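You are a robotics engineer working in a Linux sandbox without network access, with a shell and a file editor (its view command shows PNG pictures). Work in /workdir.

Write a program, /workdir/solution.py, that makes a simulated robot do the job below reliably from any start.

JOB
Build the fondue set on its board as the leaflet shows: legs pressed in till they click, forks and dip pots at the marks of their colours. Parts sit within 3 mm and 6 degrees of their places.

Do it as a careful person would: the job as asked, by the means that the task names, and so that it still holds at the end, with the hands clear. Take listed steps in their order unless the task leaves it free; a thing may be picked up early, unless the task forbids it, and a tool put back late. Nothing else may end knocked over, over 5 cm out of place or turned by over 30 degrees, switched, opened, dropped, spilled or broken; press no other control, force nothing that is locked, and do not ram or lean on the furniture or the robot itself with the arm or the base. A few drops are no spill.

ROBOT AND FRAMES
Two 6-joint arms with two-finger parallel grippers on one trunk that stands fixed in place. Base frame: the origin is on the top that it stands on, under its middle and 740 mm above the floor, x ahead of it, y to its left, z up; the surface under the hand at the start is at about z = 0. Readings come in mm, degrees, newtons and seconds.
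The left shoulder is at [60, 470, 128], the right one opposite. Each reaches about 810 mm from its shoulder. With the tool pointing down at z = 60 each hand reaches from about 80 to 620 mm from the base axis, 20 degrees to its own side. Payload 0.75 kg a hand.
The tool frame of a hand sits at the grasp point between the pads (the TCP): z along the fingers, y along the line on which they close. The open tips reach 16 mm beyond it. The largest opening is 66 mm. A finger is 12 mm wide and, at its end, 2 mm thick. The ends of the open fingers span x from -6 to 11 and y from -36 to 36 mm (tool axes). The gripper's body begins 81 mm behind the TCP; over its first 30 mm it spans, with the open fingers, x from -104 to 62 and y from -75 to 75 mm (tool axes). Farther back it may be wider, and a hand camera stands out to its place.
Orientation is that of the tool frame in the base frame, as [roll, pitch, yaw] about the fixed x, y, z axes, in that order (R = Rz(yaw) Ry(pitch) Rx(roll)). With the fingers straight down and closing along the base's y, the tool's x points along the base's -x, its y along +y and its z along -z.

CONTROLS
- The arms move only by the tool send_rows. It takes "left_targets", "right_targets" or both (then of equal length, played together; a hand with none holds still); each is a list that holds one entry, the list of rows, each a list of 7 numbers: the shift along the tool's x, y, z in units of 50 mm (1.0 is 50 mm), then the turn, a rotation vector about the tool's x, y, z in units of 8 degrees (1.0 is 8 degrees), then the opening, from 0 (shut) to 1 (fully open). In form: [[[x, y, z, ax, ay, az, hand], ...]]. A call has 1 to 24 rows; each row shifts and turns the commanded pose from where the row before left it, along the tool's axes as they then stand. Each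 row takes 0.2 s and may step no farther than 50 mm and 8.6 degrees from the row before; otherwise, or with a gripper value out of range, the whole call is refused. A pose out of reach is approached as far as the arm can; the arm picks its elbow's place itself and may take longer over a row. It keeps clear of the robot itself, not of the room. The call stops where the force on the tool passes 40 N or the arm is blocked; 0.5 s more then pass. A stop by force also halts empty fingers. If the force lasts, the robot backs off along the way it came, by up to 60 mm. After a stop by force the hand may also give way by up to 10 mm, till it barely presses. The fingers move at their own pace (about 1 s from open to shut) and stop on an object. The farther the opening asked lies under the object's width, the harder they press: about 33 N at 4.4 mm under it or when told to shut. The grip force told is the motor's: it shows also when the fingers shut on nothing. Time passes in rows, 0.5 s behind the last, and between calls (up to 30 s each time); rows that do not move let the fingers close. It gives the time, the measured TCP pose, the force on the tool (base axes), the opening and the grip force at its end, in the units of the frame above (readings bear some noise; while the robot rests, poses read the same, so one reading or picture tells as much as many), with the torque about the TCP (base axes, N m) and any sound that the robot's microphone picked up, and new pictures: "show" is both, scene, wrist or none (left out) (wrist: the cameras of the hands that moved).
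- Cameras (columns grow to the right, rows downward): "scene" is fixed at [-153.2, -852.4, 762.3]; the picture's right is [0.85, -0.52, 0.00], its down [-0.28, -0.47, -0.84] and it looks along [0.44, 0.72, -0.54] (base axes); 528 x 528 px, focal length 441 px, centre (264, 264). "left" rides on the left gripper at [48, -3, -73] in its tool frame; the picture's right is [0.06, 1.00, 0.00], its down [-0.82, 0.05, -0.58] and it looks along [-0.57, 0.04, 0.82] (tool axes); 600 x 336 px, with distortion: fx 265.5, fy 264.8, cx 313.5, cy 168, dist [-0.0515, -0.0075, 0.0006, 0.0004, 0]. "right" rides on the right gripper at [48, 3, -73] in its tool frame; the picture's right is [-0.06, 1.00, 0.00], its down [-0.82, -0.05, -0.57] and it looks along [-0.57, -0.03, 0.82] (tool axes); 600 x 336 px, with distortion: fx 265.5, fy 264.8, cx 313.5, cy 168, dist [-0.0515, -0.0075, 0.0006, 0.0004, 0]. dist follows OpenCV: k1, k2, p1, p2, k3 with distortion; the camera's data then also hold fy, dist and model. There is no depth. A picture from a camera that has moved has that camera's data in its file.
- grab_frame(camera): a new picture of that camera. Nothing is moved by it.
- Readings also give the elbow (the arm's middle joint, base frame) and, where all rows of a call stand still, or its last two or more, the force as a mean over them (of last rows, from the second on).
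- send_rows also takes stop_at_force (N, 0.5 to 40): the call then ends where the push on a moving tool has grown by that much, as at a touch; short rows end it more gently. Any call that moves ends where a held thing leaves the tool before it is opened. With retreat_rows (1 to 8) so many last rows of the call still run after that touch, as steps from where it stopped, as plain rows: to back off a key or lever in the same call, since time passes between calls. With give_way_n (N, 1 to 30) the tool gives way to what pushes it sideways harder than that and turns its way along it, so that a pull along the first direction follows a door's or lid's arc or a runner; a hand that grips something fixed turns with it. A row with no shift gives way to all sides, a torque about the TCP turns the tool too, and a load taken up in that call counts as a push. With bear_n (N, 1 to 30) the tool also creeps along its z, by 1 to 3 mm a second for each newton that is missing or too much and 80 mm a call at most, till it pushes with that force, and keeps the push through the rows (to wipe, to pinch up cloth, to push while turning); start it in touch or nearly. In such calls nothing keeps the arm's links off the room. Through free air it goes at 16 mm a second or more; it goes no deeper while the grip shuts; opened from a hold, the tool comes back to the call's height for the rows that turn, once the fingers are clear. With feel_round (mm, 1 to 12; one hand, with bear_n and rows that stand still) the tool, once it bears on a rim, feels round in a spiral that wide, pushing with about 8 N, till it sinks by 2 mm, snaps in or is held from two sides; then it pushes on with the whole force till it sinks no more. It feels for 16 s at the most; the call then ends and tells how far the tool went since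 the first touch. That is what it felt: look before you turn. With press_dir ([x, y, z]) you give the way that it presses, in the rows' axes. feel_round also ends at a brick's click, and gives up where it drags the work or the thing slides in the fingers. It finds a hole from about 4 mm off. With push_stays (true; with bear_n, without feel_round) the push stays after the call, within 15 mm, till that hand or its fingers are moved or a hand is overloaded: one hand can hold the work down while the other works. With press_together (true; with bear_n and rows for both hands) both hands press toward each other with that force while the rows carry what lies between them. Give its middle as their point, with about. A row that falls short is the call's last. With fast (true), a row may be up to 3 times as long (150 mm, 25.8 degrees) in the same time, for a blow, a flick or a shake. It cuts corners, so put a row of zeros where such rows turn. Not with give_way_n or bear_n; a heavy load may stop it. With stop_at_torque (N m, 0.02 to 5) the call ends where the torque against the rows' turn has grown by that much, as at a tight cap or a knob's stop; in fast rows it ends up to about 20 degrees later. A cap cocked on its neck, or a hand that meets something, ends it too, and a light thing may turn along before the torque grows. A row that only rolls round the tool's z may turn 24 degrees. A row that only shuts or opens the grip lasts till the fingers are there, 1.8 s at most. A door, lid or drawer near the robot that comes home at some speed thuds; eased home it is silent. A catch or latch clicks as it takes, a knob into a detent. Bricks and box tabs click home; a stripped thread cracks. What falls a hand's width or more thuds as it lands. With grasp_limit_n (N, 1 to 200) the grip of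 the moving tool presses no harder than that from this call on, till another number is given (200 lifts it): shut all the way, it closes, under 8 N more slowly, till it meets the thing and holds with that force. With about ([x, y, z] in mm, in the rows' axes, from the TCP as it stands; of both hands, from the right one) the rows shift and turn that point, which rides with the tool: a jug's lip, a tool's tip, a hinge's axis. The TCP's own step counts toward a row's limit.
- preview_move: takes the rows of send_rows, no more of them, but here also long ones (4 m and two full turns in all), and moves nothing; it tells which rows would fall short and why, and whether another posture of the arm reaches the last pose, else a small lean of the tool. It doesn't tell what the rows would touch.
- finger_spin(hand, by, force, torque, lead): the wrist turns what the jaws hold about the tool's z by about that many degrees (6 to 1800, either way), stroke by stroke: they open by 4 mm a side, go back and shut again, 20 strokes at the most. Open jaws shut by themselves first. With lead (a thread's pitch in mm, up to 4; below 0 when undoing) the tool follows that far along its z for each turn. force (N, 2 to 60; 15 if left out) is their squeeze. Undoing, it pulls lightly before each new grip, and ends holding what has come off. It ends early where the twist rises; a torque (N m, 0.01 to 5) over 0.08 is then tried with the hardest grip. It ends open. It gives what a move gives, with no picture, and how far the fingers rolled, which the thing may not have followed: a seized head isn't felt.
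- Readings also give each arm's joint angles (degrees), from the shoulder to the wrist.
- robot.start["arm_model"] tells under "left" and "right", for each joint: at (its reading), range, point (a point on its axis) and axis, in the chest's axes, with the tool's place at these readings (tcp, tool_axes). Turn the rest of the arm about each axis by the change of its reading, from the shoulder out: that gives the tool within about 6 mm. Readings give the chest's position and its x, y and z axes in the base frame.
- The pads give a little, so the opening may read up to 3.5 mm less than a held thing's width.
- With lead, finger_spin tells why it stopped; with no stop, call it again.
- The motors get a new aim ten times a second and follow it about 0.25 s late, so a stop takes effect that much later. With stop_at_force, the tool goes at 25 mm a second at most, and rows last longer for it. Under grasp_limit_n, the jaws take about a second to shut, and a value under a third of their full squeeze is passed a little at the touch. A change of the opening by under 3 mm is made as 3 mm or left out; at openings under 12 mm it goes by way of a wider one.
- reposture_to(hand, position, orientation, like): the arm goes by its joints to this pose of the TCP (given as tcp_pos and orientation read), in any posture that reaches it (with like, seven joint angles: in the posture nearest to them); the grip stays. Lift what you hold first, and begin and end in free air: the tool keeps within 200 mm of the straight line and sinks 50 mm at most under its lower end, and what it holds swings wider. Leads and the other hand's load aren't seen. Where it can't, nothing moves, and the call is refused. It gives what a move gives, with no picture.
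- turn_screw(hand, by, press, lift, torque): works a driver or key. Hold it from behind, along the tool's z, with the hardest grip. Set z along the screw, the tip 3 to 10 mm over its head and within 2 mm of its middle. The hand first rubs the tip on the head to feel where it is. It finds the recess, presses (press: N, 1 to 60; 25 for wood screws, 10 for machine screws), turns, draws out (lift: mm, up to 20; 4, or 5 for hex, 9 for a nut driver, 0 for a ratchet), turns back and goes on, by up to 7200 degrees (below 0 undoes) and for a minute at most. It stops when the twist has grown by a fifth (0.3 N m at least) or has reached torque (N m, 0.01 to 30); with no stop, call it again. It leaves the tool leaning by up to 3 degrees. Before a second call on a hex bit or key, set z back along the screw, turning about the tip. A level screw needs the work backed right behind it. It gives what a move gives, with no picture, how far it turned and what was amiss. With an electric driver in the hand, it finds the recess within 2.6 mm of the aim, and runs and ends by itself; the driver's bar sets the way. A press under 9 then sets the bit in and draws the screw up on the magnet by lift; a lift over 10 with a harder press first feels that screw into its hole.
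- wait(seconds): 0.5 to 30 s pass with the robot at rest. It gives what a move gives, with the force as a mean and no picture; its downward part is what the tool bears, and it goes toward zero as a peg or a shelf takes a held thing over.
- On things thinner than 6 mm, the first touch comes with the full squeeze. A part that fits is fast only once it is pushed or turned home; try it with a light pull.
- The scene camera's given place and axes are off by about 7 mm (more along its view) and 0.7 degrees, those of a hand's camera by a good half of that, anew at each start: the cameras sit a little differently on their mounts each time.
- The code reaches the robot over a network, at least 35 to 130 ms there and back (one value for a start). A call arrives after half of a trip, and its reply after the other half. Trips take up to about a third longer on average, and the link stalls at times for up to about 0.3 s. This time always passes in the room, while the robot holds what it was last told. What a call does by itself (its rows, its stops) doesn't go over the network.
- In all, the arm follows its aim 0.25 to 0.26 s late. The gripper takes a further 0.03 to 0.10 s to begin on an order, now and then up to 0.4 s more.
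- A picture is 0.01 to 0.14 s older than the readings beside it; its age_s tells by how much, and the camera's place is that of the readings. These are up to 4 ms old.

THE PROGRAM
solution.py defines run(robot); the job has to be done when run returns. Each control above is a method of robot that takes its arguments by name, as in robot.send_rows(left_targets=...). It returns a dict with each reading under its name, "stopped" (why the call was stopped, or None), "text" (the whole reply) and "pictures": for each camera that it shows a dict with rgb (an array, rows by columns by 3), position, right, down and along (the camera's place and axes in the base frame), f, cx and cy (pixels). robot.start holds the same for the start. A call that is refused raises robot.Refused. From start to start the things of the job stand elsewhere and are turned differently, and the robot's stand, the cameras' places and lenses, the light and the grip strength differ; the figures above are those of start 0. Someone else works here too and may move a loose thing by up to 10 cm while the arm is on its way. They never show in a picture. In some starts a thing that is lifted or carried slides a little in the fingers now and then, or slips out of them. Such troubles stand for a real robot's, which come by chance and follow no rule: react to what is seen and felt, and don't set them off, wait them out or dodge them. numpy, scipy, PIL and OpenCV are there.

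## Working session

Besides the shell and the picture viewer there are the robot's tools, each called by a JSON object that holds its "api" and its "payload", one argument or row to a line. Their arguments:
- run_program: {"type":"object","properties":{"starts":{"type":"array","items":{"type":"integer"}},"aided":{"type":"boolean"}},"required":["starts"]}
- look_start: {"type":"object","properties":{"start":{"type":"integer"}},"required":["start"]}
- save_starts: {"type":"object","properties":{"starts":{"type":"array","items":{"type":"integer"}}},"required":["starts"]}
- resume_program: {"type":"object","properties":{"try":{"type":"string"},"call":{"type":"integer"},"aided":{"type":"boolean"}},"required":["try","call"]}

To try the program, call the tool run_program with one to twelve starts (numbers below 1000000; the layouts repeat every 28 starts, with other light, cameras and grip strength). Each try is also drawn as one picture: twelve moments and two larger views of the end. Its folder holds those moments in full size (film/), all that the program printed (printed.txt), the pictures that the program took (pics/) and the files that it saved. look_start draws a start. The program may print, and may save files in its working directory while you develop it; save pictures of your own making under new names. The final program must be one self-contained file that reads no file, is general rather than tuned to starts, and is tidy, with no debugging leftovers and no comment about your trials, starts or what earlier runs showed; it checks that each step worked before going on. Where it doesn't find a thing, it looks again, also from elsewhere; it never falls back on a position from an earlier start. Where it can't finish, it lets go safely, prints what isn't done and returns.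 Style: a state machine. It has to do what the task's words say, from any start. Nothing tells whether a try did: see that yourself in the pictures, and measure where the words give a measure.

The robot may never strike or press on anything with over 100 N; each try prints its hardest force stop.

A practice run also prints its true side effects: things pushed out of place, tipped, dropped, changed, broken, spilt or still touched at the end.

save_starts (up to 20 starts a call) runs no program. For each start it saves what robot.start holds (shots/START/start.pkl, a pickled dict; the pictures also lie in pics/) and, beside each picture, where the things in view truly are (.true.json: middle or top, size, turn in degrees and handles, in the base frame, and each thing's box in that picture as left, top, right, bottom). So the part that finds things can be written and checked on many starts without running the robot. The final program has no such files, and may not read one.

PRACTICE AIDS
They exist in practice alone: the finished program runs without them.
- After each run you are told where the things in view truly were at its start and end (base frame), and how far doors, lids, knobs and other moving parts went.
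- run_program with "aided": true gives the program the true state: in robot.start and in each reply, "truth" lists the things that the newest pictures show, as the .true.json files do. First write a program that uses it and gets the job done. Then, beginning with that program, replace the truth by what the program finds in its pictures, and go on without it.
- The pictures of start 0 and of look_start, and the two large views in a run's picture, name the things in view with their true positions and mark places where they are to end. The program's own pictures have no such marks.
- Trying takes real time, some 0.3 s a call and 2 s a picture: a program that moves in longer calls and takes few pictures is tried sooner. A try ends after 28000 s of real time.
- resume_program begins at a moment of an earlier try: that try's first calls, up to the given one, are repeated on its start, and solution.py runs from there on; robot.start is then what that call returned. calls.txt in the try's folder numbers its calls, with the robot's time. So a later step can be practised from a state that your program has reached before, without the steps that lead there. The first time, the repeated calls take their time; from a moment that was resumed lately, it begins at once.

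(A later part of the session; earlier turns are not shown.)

```bash
cd /workdir && cat src/40_arm.py
```

```text
# ---------------------------------------------------------------- one arm

JOINT_NOISE = rad([0.04, 0.04, 0.04, 0.08, 0.08, 0.08])
JOINT_DRIFT = rad([0.12, 0.12, 0.12, 0.3, 0.3, 0.3])
LEAST_STEP = rad(0.15)
STIFFNESS = 1000 * np.array([100, 206, 330, 100, 120, 30])   # N mm per radian
HARDEST_PUSH = 35.0


class Halted(Exception):
    """A move didn't run to its end."""


class Arm:
    """Moves by joint angles, making up for friction, and knows where its tool truly is."""

    def __init__(self, robot, side):
        self.robot, self.side = robot, side
        self.shoulder = pose(np.add(robot.start["chest position"], (60, 470 if side == "left" else -470, 0)))
        self.base = shifted(self.shoulder, -300 * EX)
        self.offsets, self.drift = np.zeros((2, 6))
        self.doubt = np.diag(JOINT_DRIFT ** 2)
        self.heard = []
        self.read(robot.start)
        self.aim, self.wanted, self.looked_from = np.tile(self.q, (3, 1))
        self.way, self.extra_lag, self.lesson = np.ones(6, int), np.zeros((2, 6)), 0
        self.opening, self.gains = FULL_GAP, np.ones(3)
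        self.told_mount = inverse(forward(self.q)[0]) @ self.told_eye(robot.start["pictures"][side])
        self.mount, self.told_changes = self.told_mount, []

    def told_eye(self, picture):
        axes = Rotation.from_matrix(np.column_stack([picture[key] for key in ("right", "down", "along")]))
        return inverse(self.shoulder) @ pose(picture["position"], axes.as_matrix())

    def read(self, reply):
        self.reply = reply
        q = rad(np.delete(self.reading("joint angles"), 2)) * ((-1, 1, 1, -1, 1, -1) if self.side == "left" else 1)
        tool, jacobian = forward(q)
        miss = self.reading("tcp_pos") - (self.shoulder @ tool)[:3, 3]
        self.q = q + np.linalg.lstsq(jacobian[:3], miss, rcond=0.05)[0]
        self.gap = float(self.reading("finger_gap"))
        self.heard += [line for line in reply["text"].splitlines() if line.startswith("heard")]

    def reading(self, name):
        return np.array(self.reply[f"{self.side}_{name}"], float)

    def tool_at(self, q):
        return self.base @ forward(q + self.offsets + self.drift)[0]

    @property
    def tool(self):
        return self.tool_at(self.q)

    @property
    def solids(self):
        """A box round the arm as it stands."""
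        plane = self.base @ upright(0, 0, 0, self.q[0])
        reach, _, height = apply(inverse(plane), self.tool[:3, 3])
        return carried([box(-150, reach + 105, -85, 85, height - 25, 400)], plane)

    def joints_for(self, tool):
        return backward(inverse(self.base) @ tool) - self.offsets - self.drift

    def jacobian(self, point=(0, 0, 0)):
        """In the board's axes, for a point that rides with the tool."""
        jacobian = np.kron(np.eye(2), self.base[:3, :3]) @ forward(self.q + self.offsets + self.drift)[1]
        jacobian[:3] += np.cross(jacobian[3:].T, self.tool[:3, :3] @ point).T
        return jacobian

    def lag(self, q):
        """How far the aim has to lie beyond q for each joint to get there in its present way."""
        reach = UPPER_ARM[0] * np.cos(q[1]) + UPPER_ARM[2] * np.sin(q[1]) + FOREARM * np.sin(q[1] + q[2])
        usual = rad([[-0.08, -0.005 * max(reach, 150), -0.8, -0.12, -0.15, -0.12], [0.08, -0.1, -0.3, 0.12, 0.15, 0.12]])
        return (usual + self.extra_lag)[self.way, np.arange(6)]

    def send(self, rows):
        """Plays rows of shift (mm), turn (radians) and the present opening."""
        for first in range(0, len(rows), 24):
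            scaled = [[*(row[:3] / 50).tolist(), *(deg(row[3:]) / 8).tolist(), self.opening / FULL_GAP]
                      for row in rows[first:first + 24]]
            self.read(self.robot.send_rows(**{f"{self.side}_targets": [scaled]}))
            trace("send", self, rows=len(scaled), options={})  #D
            if self.reply["stopped"]:
                reason = self.reply["stopped"]
                self.retake_aim()
                raise Halted(reason)

    def retake_aim(self):
        """Puts the commanded pose where the arm is, so that it is known again."""
        position, orientation = self.reading("tcp_pos"), self.reading("orientation")
        self.read(self.robot.reposture_to(hand=self.side, position=position.tolist(), orientation=orientation.tolist(),
                                          like=self.reading("joint angles").tolist()))
        axes = Rotation.from_euler("xyz", orientation, degrees=True).as_matrix()
        self.aim, self.lesson = backward(inverse(self.shoulder) @ pose(position, axes)), 0
        trace("retake", self)  #D

    def follow(self, path, free=True):
        """Runs through joint angles, one row each. What is missed in free air is made up next time."""
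        missed = np.clip(self.wanted - self.q, -0.03, 0.03)
        self.extra_lag = np.clip(self.extra_lag + self.lesson * missed, -0.05, 0.05)
        at, run, rows = self.q.copy(), np.zeros(6), []
        for goal, ahead in zip(path, [*path[1:], path[-1]]):
            moving = abs(ahead - at) > LEAST_STEP
            way = np.where(moving, ahead > at, self.way)
            run = run * (way == self.way) + moving * abs(ahead - at)
            self.way, at = way, np.where(moving, ahead, at)
            aim = goal + self.lag(goal)
            rows += rows_between(self.aim, aim)
            self.aim = aim
        self.wanted = path[-1]
        self.lesson = free * (run > rad(0.8)) * np.where(self.way == [[0], [1]], 0.5, 0.25)
        self.send(rows + [np.zeros(6)] * 2)
        trace("follow", self, at=self.wanted, moved=run > 0, free=free)  #D

    def sweep(self, corners):
        """Runs smoothly through joint angles that may lie far apart."""
        dense = np.vstack([np.linspace(a, b, 12, endpoint=False) for a, b in zip([self.q, *corners], corners)]
                          + [corners[-1]])
        tools = [forward(q)[0] for q in dense]
        steps = [twist_between(a, b) for a, b in zip(tools, tools[1:])]
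        rows = np.cumsum([0] + [max(norm(step[:3]) / 32, deg(norm(step[3:])) / 6, deg(abs(change).max()) / 7, 1e-6)
                                for step, change in zip(steps, np.diff(dense, axis=0))])
        count = int(rows[-1]) + 4
        pace = np.minimum(np.minimum(np.arange(1, count + 1), np.arange(count, 0, -1)), 4)
        marks = np.cumsum(pace) / pace.sum() * rows[-1]
        self.follow(np.column_stack([np.interp(marks, rows, angles) for angles in dense.T]))

    def line(self, start, goal, step):
        twist = twist_between(start, goal)
        count = int(max(norm(twist[:3]) / step, deg(norm(twist[3:])) / 3)) + 1
        return [self.joints_for(nudged(start, share * twist)) for share in np.linspace(0, 1, count + 1)]

    def straight(self, goal, step=8.0, free=True):
        """Moves the tool along a line, `step` mm a row."""
        self.follow(self.line(self.tool, goal, step), free)

    def run_up(self, goal, back):
        """Comes to a pose from some way back. The joints stick on short moves, but repeat such a run well."""
        start = shifted(goal, back)
        self.follow(self.line(self.tool, start, 8) + self.line(start, goal, 6))
        self.lesson = 0.6

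    def steer(self, aim):
        rows, self.aim = rows_between(self.aim, aim), aim
        self.send([row / 2 for row in rows for _ in range(2)] + [np.zeros(6)] * 2)

    @property
    def clicked(self):
        return any("snap" in line or "click" in line for line in self.heard)

    def press_down(self):
        """Presses ever harder till it clicks, and eases off. Each joint is loaded by its share, so that
        the tool keeps its place."""
        start, resting, jacobian = self.tool, self.aim, self.jacobian()
        for _ in range(16):
            astray = twist_between(start, self.tool)
            trace("push", self, astray=astray * np.r_[1, 1, 1, 57.3, 57.3, 57.3], f=self.reading("force"), gap=self.gap)  #D
            if self.clicked or astray[2] < -9 or norm(self.reading("force")) > HARDEST_PUSH:
                break
            astray[2] = 0
            self.steer(self.aim - 3 * jacobian[2] / STIFFNESS - 0.5 * np.linalg.solve(jacobian, astray))
        self.steer(resting)
        self.lesson = 0

    def grip(self, opening):
        if opening != self.opening:
            self.opening = float(opening)
            self.send([np.zeros(6)] * 3)

    def look(self):
        """Takes a picture. The camera's pose that comes with it is the finest reading of the joints."""
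        picture = self.robot.grab_frame(camera=self.side)["pictures"][self.side]
        eye = self.told_eye(picture)
        self.told_changes.append(twist_between(self.told_mount, inverse(forward(self.q)[0]) @ eye))
        self.q = backward(eye @ inverse(nudged(self.told_mount, np.median(self.told_changes, 0))))
        view = View(picture, self.tool @ self.mount, self.gains)
        self.gains = view.gains
        view.hidden = view.cover([apply(self.tool, hull) for hull in finger_hulls(self.gap)], 3)
        trace("look", self, view=view, pic=picture)  #D
        return view

    def correct(self, view, solids):
        """Takes up what the board, if it is in view, tells about the joints' present errors."""
        kept = np.exp(-norm(self.q - self.looked_from) / 0.7)
        self.drift, self.looked_from = kept * self.drift, self.q.copy()
        self.doubt = kept ** 2 * self.doubt + np.diag((1 - kept ** 2) * JOINT_DRIFT ** 2 + JOINT_NOISE ** 2)
        view.eye, jacobian, tool = self.tool @ self.mount, self.jacobian(), self.tool
        prior = jacobian @ self.doubt @ jacobian.T + spread(0.1, 0.1, 0.1, 0.02, 0.02, 0.02)
        fit = fit_outline(board_sights(view, solids), pose(), prior, tool[:3, 3], (6, 4, 2.5, 2))
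        trace("correct", self, view=view, fit=fit, tool=tool)  #D
        if fit.matched > 15 and fit.share > 0.45:
            gain = self.doubt @ jacobian.T @ np.linalg.inv(prior)
            self.drift += gain @ twist_between(tool, inverse(fit.frame) @ tool)
            self.doubt -= gain @ (prior - fit.covariance) @ gain.T
            view.eye = self.tool @ self.mount


def rows_between(start, end):
    """Rows that take the commanded pose from one set of joint angles to the next."""
    before, after = forward(start)[0], forward(end)[0]
    step = twist_between(pose(), inverse(before) @ after)
    if norm(step[:3]) < 48 and norm(step[3:]) < rad(8.4):
        return [step]
    return rows_between(start, (start + end) / 2) + rows_between((start + end) / 2, end)


def board_sights(view, solids):
    """The board's and the bridge's edges, each with a mask of what may stand before them."""
    solids = [solid for solid in solids if solid is not BOARD[0]]
    above = [solid for solid in solids if solid.top > BRIDGE_TOP + 1]
    return [(view, view.cover([solid.surface(20) for solid in some]), edges)
            for some, edges in ((solids, BOARD_EDGES), (above, BRIDGE_EDGES))]


# ---------------------------------------------------------------- calibration

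class Calibration:
    """Finds an arm's place, its joints' offsets and its camera's seat from pictures of the board."""

    def __init__(self, arm):
        self.arm, self.shots, self.sightings = arm, [], []
        view = arm.look()
        tool = arm.tool
        fit = fit_outline([(view, 0 * view.hidden, finger_edges(arm.gap))], tool, spread(5, 5, 5, 0.3, 0.3, 0.3),
                          view.eye[:3, 3], (32, 24, 16, 10, 6, 3, 2))
        self.mount_doubt = np.full(3, 4.0)
        if fit.share > 0.5:
            arm.mount, self.mount_doubt = inverse(fit.frame) @ view.eye, np.full(3, 1.0)
        trace("fingers", arm, view=view, fit=fit)  #D
        self.first_base, self.first_mount, self.unknowns = arm.base, arm.mount, np.zeros(17)

    def model(self, unknowns):
        return (nudged(self.first_base, unknowns[:6]), np.r_[0, unknowns[6:11]],
                nudged(self.first_mount, unknowns[11:]))

    def eye(self, unknowns, q):
        base, offsets, mount = self.model(unknowns)
        return base @ forward(q + offsets)[0] @ mount

    def add(self):
        """Takes a picture and uses it if it shows the board. Tells whether it did."""
        view = self.arm.look()
        self.shots.append((self.arm.q, view))
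        places = places_around((0, 0), 56 if self.sightings else (120, 320), 4, rad(np.arange(-12, 13, 3)))
        guesses = [pose()] * bool(self.sightings)
        for signs in (BRIDGE_SIGNS, DIP_MARK_SIGNS):
            guesses += [frame for score, frame in best_places(signs, [(view, view.hidden)], places) if score > 0.3]
        found = self.sight(self.arm.q, view, guesses, (16, 12, 9, 6, 4, 2.5, 2))
        if found:
            self.solve()
        return found

    def sight(self, q, view, guesses, windows):
        eye, fits = view.eye, []
        for guess in guesses:
            view.eye = inverse(guess) @ eye
            fit = fit_outline(board_sights(view, BOARD), pose(), spread(15, 15, 15, 4, 4, 4), view.eye[:3, 3], windows)
            fits.append((fit, inverse(fit.frame) @ view.eye))
        fit, view.eye = max(fits, key=lambda entry: entry[0].matched, default=(None, eye))
        trace("sight", self.arm, view=view, fit=fit)  #D
        if fit is None or fit.matched < 100 or fit.share < 0.6:
            return False
        self.sightings.append((q, view.eye, fit.covariance))
        return True

    def solve(self):
        whitening = []
        for q, eye, covariance in self.sightings:
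            slopes = np.column_stack([twist_between(self.eye(self.unknowns, q), self.eye(self.unknowns, q + change))
                                      for change in np.diag(JOINT_NOISE)])
            whitening.append(np.linalg.inv(np.linalg.cholesky(2 * covariance + slopes @ slopes.T)))
        doubts = np.r_[1e3, 1e3, 2, rad([0.4, 0.4, 8, 0.3, 0.3, 4, 4, 4]), self.mount_doubt, rad([0.4, 0.4, 0.4])]

        def misses(unknowns):
            return np.concatenate([unknowns / doubts] + [weights @ twist_between(self.eye(unknowns, q), eye)
                                                         for weights, (q, eye, _) in zip(whitening, self.sightings)])
        self.unknowns = least_squares(misses, self.unknowns, x_scale=np.minimum(doubts, 10), loss="soft_l1", f_scale=2).x
        self.arm.base, self.arm.offsets, self.arm.mount = self.model(self.unknowns)
        trace("calib", self.arm, x=self.unknowns, res=misses(self.unknowns))  #D

    def finish(self):
        """Measures all pictures anew from the model so far, and gives them with their final poses."""
        self.sightings = []
        for q, view in self.shots:
            view.eye = self.eye(self.unknowns, q)
            self.sight(q, view, [pose()], (6, 4, 2.5, 2))
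        self.solve()
        for q, view in self.shots:
            view.eye = self.eye(self.unknowns, q)
        return [view for _, view in self.shots]
```

```bash
cd /workdir && cat src/50_plan.py src/60_scene.py
```

```text
# ---------------------------------------------------------------- planning

HEADINGS = rad(np.arange(0, 360, 15))
STANDOFF, HOVER = 55.0, 14.0
WANTED_ROOM = np.array([6.0, 14.0, 30.0, 12.0])     # round the tips, the fingers, the body and links, the load


def room_around(arm, angles, gap, solids, load=None):
    """For each set of joint angles, the room that the tips, the fingers, the body and the load have."""
    tools = np.array([arm.tool_at(q) for q in angles])
    fingers = np.vstack(finger_points(gap))
    groups = [fingers[fingers[:, 2] > 5], fingers[fingers[:, 2] <= 5], GRIPPER_BODY] + [load] * (load is not None)
    groups = [points @ tools[:, :3, :3].transpose(0, 2, 1) + tools[:, None, :3, 3] for points in groups]
    elbows = apply(arm.base, [turn(q[0] * EZ) @ turn(q[1] * EY) @ UPPER_ARM for q in angles])
    wrists = tools[:, :3, 3] - HAND * tools[:, :3, 2]
    links = [np.linspace(elbows, wrists, 12, axis=1), np.linspace(elbows, (elbows + arm.base[:3, 3]) / 2, 6, axis=1)]
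    groups[2] = np.concatenate([groups[2], *(link - 32 * EZ for link in links)], 1)
    return np.column_stack([clearance(points, solids) for points in groups])


def reaches(q):
    return within_limits(q) and q[2] > rad(26)


def pose_costs(arm, tools, gap, solids):
    """How awkward and how tight each tool pose is; infinite where it can't be taken."""
    angles = np.array([arm.joints_for(tool) for tool in tools])
    costs, good = np.full(len(tools), np.inf), np.array([reaches(q) for q in angles])
    if good.any():
        room = room_around(arm, angles[good], gap, solids) / WANTED_ROOM[:3]
        q = deg(angles[good])
        awkward = (np.maximum(45 - q[:, 2], 0) / 25) ** 2 + (q[:, 3] / 70) ** 2 + (q[:, 5] / 170) ** 4
        costs[good] = np.where(room.min(1) > 0.2, awkward + 6 * (np.maximum(1 - room, 0) ** 2).sum(1), np.inf)
    return costs


def grasp_pose(kind, angle, hand, lean):
    """The tool's pose in a part's frame: at an angle round the part, facing either way along its rim."""
    axes = tool_axes(angle + hand * np.pi / 2, rad(lean))
    return pose(polar(angle, kind.pinch[0]) + kind.pinch[1] * EZ - axes @ (PAD_X, 0, kind.depth), axes)


def grasp_styles(kind):
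    return list(product((1, -1) if kind.pinch[0] else (1,), kind.leans))


def backed_off(tool, distance=STANDOFF):
    return tool @ pose(-distance * EZ)


def handling_costs(arm, kind, grips, frames, solids):
    """The cost of coming to, holding and raising a part, for pairs of its frames and tool poses in them."""
    tools = [frame @ grip for frame, grip in zip(frames, grips)]
    costs = pose_costs(arm, tools, kind.opening, solids)
    for change in (backed_off, lambda tool: shifted(tool, (kind.sink + HOVER) * EZ)):
        good = np.flatnonzero(np.isfinite(costs))
        if len(good):
            costs[good] += 0.4 * pose_costs(arm, [change(tools[k]) for k in good], kind.opening, solids)
    return costs


def grasp_costs(arm, kind, frame, solids):
    """Costs by style and angle for a part at this frame. A handle keeps the fingers away."""
    grips = [grasp_pose(kind, angle, *style) for style in grasp_styles(kind) for angle in HEADINGS]
    return handling_costs(arm, kind, grips, [frame] * len(grips), solids).reshape(-1, len(HEADINGS))


def style_costs(kind):
    costs = np.array([[0.4 * kind.leans.index(lean)] * len(HEADINGS) for _, lean in grasp_styles(kind)])
    if kind is POT:
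        costs[:, abs(wrap(HEADINGS)) < rad(35)] = np.inf
    return costs


def best_transfer(kind, picks, places, turns):
    """The least cost, style, angle and turn (in steps of HEADINGS) to take a part and set it down."""
    table = np.array([style_costs(kind) + picks + np.roll(places, -steps, 1) for steps in turns])
    which, style, angle = np.unravel_index(table.argmin(), table.shape)
    return table.min(), style, angle, turns[which]


@dataclass
class Transfer:
    arm: Arm
    grasp: np.ndarray       # the tool's pose in the part's frame
    goal: np.ndarray
    final: bool


def resting_places(part, solids):
    """Where one arm can leave a part for the other: in the bridge's holes if it can't stand by itself."""
    if part.kind.hangs:
        return [upright(*at, BRIDGE_TOP - part.kind.hangs) for at in FORK_MARKS.values()
                if all(solid.distance((*at, BRIDGE_TOP + 20)) > 10 for solid in solids)]
    spots = [(x, y, 0) for x in range(-240, 200, 40) for y in range(-440, 441, 40)]
    spots += [(x, y, BOARD_TOP) for x in (-34, 34) for y in (-125, -155) if part.kind in (POT, LID)]
    spots += [(x, 155, BRIDGE_TOP) for x in (-50, 0, 50) if part.kind in (BURNER, SNUFFER)]
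    return [upright(*spot) for spot in spots if stands_free(part.kind.solids[:1], upright(*spot), solids)]


def stands_free(shape, frame, solids):
    points = apply(frame, np.vstack([solid.surface() for solid in shape]))
    others = [solid for solid in solids if solid.top > frame[2, 3] + 1]
    return all(solid.distance(np.vstack([points, frame[:3, 3]]).T).min() > 16 for solid in others)


def plan_transfer(arms, part, solids):
    """The next move of a part: to its seat, or else to a place from which the other arm gets it there."""
    kind, count = part.kind, len(HEADINGS)
    seat_turns = range(0, count, count // kind.turns)
    picks = {arm: grasp_costs(arm, kind, part.frame, solids) for arm in arms}
    seats = {arm: grasp_costs(arm, kind, part.seat, solids) for arm in arms}
    options = [(best_transfer(kind, picks[arm], seats[arm], seat_turns), arm, part.seat, True) for arm in arms]
    if min(option[0][0] for option in options) > 10:
        for giver, taker in (arms, arms[::-1]):
            if np.isinf(picks[giver].min() + seats[taker].min()):
                continue
            rests = sorted(resting_places(part, solids),
                           key=lambda rest: max(norm(rest[:2, 3] - arm.base[:2, 3]) for arm in arms))
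            for rest in rests[:10]:
                given, taken = (grasp_costs(arm, kind, rest, solids) for arm in (giver, taker))
                for steps in range(count if kind.turns < count else 1):
                    first = best_transfer(kind, picks[giver], given, [steps] if kind.turns < count else range(count))
                    second = best_transfer(kind, np.roll(taken, -steps, 1), seats[taker], seat_turns)
                    if np.isfinite(first[0] + second[0]) and (
                            kind is not POT or stands_free(kind.solids, rest @ upright(0, 0, 0, HEADINGS[steps]), solids)):
                        options.append(((first[0] + second[0] + 6, *first[1:]), giver, rest, False))
    (cost, style, angle, steps), arm, goal, final = min(options, key=lambda option: option[0][0])
    trace("plan", arm, part=part.name, cost=cost, style=grasp_styles(kind)[style], angle=15 * angle, steps=steps, goal=goal[:3, 3], final=final)  #D
    if np.isinf(cost):
        return None
    grasp = grasp_pose(kind, HEADINGS[angle], *grasp_styles(kind)[style])
    return Transfer(arm, grasp, goal @ upright(0, 0, 0, HEADINGS[steps]), final)


def plan_path(arm, goal, gap, solids, load=None):
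    """Corners of a path in joint angles with room on all sides; less is asked near its ends."""
    ends = np.array([arm.q, goal])
    end_room = room_around(arm, ends, gap, solids, load)
    end_places = np.array([arm.tool_at(q)[:3, 3] for q in ends])

    def raised(q, rise, pull, lean):
        tool = arm.tool_at(q)
        outward = polar(q[0] + yaw_of(arm.base))
        moved = nudged(tool, np.r_[rise * EZ - pull * outward, rad(lean) * np.cross(outward, EZ)])
        angles = arm.joints_for(moved)
        angles[5] = q[5] + wrap(angles[5] - q[5])
        return np.clip(angles, JOINT_LOW + rad([0, 0, 5, 0, 0, 0]), JOINT_HIGH)

    def shortfall(corners):
        dense = np.vstack([np.linspace(a, b, int(np.abs((b - a) * (500, 500, 400, 250, 250, 120)).max() / 14) + 2)
                           for a, b in zip([ends[0], *corners], corners)])
        away = norm(np.array([arm.tool_at(q)[:3, 3] for q in dense])[:, None] - end_places, axis=-1)
        wanted = np.minimum((np.minimum(end_room, 14) - 2 + 0.15 * away[:, :, None]).min(1), 24)
        room = room_around(arm, dense, gap, solids, load)
        return (wanted - room).max(), (room - np.minimum(end_room.min(0) - 2, 3)).min()

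    random = np.random.default_rng(0)
    lifts = [(), *([(rise, pull, 0)] * 2 for rise, pull in ((30, 0), (70, 0), (120, 0), (120, 70), (180, 40), (180, 120))),
             *random.uniform((0, -30, -8), (240, 200, 25), (60, 2, 3))]
    best = None
    for lift in lifts:
        corners = [raised(q, *how) for q, how in zip(ends, lift)]
        if len(lift):
            corners = [raised(ends[0], min(lift[0][0], 25), 0, 0), *corners, raised(goal, min(lift[1][0], 25), 0, 0)]
        short, spare = shortfall([*corners, goal])
        if spare > 0 and (best is None or short < best[0]):
            best = (short, [*corners, goal])
            if short <= 0:
                break
    trace("path", arm, short=best and best[0], lift=lift)  #D


def viewpoints(arm, target, distance, solids, leans=(0, 15, 30)):
    """Joint angles from which the camera has the target between its fingers' tips, the best first."""
    sight = arm.mount[:3, 3] + distance * np.array([-np.sin(rad(21)), 0, np.cos(rad(21))])
    styles = list(product(HEADINGS, leans))
    tools = [pose(target - axes @ sight, axes) for axes in (tool_axes(heading, rad(lean)) for heading, lean in styles)]
    costs = pose_costs(arm, tools, FULL_GAP + 30, solids) + [abs(lean) / 30 for _, lean in styles]
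    return [arm.joints_for(tools[k]) for k in np.argsort(costs) if costs[k] < 5]


def most_varied(candidates, count):
    """The first candidate, and those that differ most from all chosen before."""
    chosen = candidates[:1]
    while len(chosen) < min(count, len(candidates)):
        chosen.append(max(candidates, key=lambda q: min(norm((q - other) * (2, 1, 1, 2, 2, 1)) for other in chosen)))
    return chosen


def overlook(arm, bearing, radius, heading=0, height=300, lean=0):
    """Joint angles high above the table. Bearing and heading count in degrees towards the other arm."""
    inward = -1 if arm.side == "left" else 1
    place = polar(rad(inward * bearing), radius) + (height - arm.shoulder[2, 3]) * EZ
    return backward(pose(place, tool_axes(rad(inward * (bearing + heading)), rad(lean)))) - arm.offsets


# ---------------------------------------------------------------- what stands where

STANDING = spread(6, 6, 0.7, 0.7, 0.7, 5)
NEARBY = spread(6, 6, 1.2, 0.4, 0.4, 3)
SET_DOWN = spread(3, 3, 3, 3, 3, 2)
TABLE_PLACES = places_around((0, 0), (372, 900), 6)


class Scene:
    """The fixtures and the parts, as far as they have been seen."""

    def __init__(self):
        self.parts = parts_in_order()
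        self.fixtures, self.surroundings = list(BOARD), []
        self.leaflet = self.rack = None

    def solids(self, without=None):
        return self.fixtures + [solid for part in self.parts if part is not without for solid in part.solids]

    def obstacles(self, without=None):
        return self.solids(without) + self.surroundings

    def mask(self, view, frame, kind, without):
        """Hides what may stand between the camera and a part at this frame."""
        middle, eye = apply(frame, kind.pinch[1] * EZ), view.eye[:3, 3]
        rays = np.linspace(middle, eye, 30)[1:].T
        reach = kind.solids[0].half[0] + 25
        before = [solid for solid in self.solids(without) if solid is not BOARD[0] and solid.distance(rays).min() < reach
                  and solid.top > apply(frame, kind.shows_from * EZ)[2] + 2
                  and solid.distance(eye) < norm(middle - eye)]
        return view.cover([solid.surface(20) for solid in before], 2)

    def fit(self, part, views, guess, prior=STANDING, pivot=None, windows=(12, 9, 6, 4, 2.5, 2)):
        sights = [(view, self.mask(view, guess, part.kind, part), part.kind.edges) for view in views]
        fit = fit_outline(sights, guess, prior, pivot, windows, floor_under(guess))
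        trace("fit", None, part=part.name, views=views, masks=[s[1] for s in sights], guess=guess, fit=fit)  #D
        return fit

    def sights(self, views):
        return [(view, view.cover([BOARD[1].surface(40)], 0)) for view in views]

    def search(self, part, views, places, z=0.0):
        """The frame of the part if the views show it upright at one of the places."""
        kind, sights = part.kind, self.sights(views)
        for solid in self.obstacles(part):
            if solid.top > z + 1 and solid.frame[2, 3] - solid.extent[2] < z + 30:
                places = places[solid.distance(np.c_[places[:, :2], 0 * places[:, 2] + solid.frame[2, 3]].T) > 10]
        found = []
        for score, frame in best_places(kind.signs, sights, places, z, count=3):
            near = sorted((view for view, mask in sights if shows(view, mask, frame[:3, 3] + 20 * EZ)),
                          key=lambda view: norm(view.eye[:3, 3] - frame[:3, 3]))[:3]
            if score > 0.5 and near:
                frame = self.fit(part, near, frame).frame
                frame = upright(*frame[:3, 3], ring_yaw(near, frame) if kind is RING else 0)
                if kind is POT:
                    frame = handle_search(views, frame)[1]
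                fit = self.fit(part, near, frame, windows=(5, 4, 2.5, 2))
                trace("cand", None, part=part.name, score=score, fit=fit)  #D
                if fit.matched > 25 and fit.share > 0.45:
                    found.append((score * fit.share, level(fit.frame, z)))
        return max(found, key=lambda entry: entry[0])[1] if found else None

    def find_fixtures(self, views):
        """Adds the leaflet and the rack with its legs and forks, once the views show them."""
        sights = self.sights(views)
        if self.leaflet is None:
            places = places_around((250, 50), (130, 250), 10, rad(np.arange(-36, 37, 3)))
            score, frame = best_places(LEAFLET_SIGNS, sights, places)[0]
            trace("leaflet", None, score=score, frame=frame)  #D
            if score > 0.7:
                self.leaflet = frame
                self.fixtures += carried(LEAFLET, frame)
        if self.rack is None:
            places = places_around((0, 560), (240, 320), 8, rad(np.arange(-72, 73, 6)))
            score, frame = best_places(RACK_SIGNS, sights, places)[0]
            stock = [part for part in self.parts if part.kind.hangs]
            edges = [edge for part in stock if part.kind is not LEG for edge in carried(part.kind.edges, part.stored)]
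            near = [(view, mask, edges) for view, mask in sights if shows(view, mask, frame[:3, 3] + 150 * EZ)]
            if score > 0.55 and near:
                fit = fit_outline(near, frame, spread(6, 6, 1, 0.3, 0.3, 4))
                trace("rack", None, score=score, fit=fit)  #D
                if fit.share > 0.35:
                    self.rack = level(fit.frame, 0)
                    self.fixtures += carried(RACK, self.rack)
                    for part in stock:
                        part.frame = self.rack @ part.stored

    def find_all(self, views):
        """Looks for whatever is still missing. Tells whether all has been found."""
        self.find_fixtures(views)
        for part in sorted(self.parts, key=lambda part: part.kind is BURNER):
            if part.frame is None and not part.kind.hangs:
                part.frame = self.search(part, views, TABLE_PLACES, 18.0 * (part.kind is RING))
                if part.kind is RING and part.frame is not None:
                    self.fixtures += carried(RING_STAND, upright(*part.frame[:2, 3], 0, yaw_of(part.frame)))
        return self.leaflet is not None and all(part.frame is not None for part in self.parts)


def floor_under(frame):
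    """The height under which a part is hidden in the board."""
    return BOARD_TOP if BOARD[0].distance((*frame[:2, 3], 1))[0] == 0 else -np.inf


def shows(view, mask, point):
    return view.depth(point) > 40 and sample(mask, view.project(point[None, None]), 1)[0, 0] == 0


def handle_search(views, frame):
    """How well the pot's handle shows beside its body, and the pot's frame turned that way."""
    body = apply(frame, POT.solids[0].surface())
    places = places_around(frame[:2, 3], 0, 1, rad(np.arange(0, 360, 2)))
    return best_places(HANDLE_SIGNS, [(view, view.cover([body], 1)) for view in views], places, frame[2, 3])[0]


def ring_yaw(views, frame):
    """The turn at which the ring's three holes differ most from the band round them."""
    def contrast(view, yaw):
        holes = apply(upright(*frame[:3, 3], yaw), np.c_[SOCKETS, np.full(3, 6.0)])[:, None]
        inner, outer = (view.project(holes + circles(0, radius, count=8)) for radius in (1.8, 6.5))
        change = norm(sample(view.rgb, inner) - np.median(sample(view.rgb, outer), 1)[:, None], axis=-1).mean(1)
        return np.minimum(change, 30) @ (sample(view.hidden, outer, 1).max(1) == 0)
    return max(rad(np.arange(-60, 60, 2)), key=lambda yaw: sum(contrast(view, yaw) for view in views))
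```

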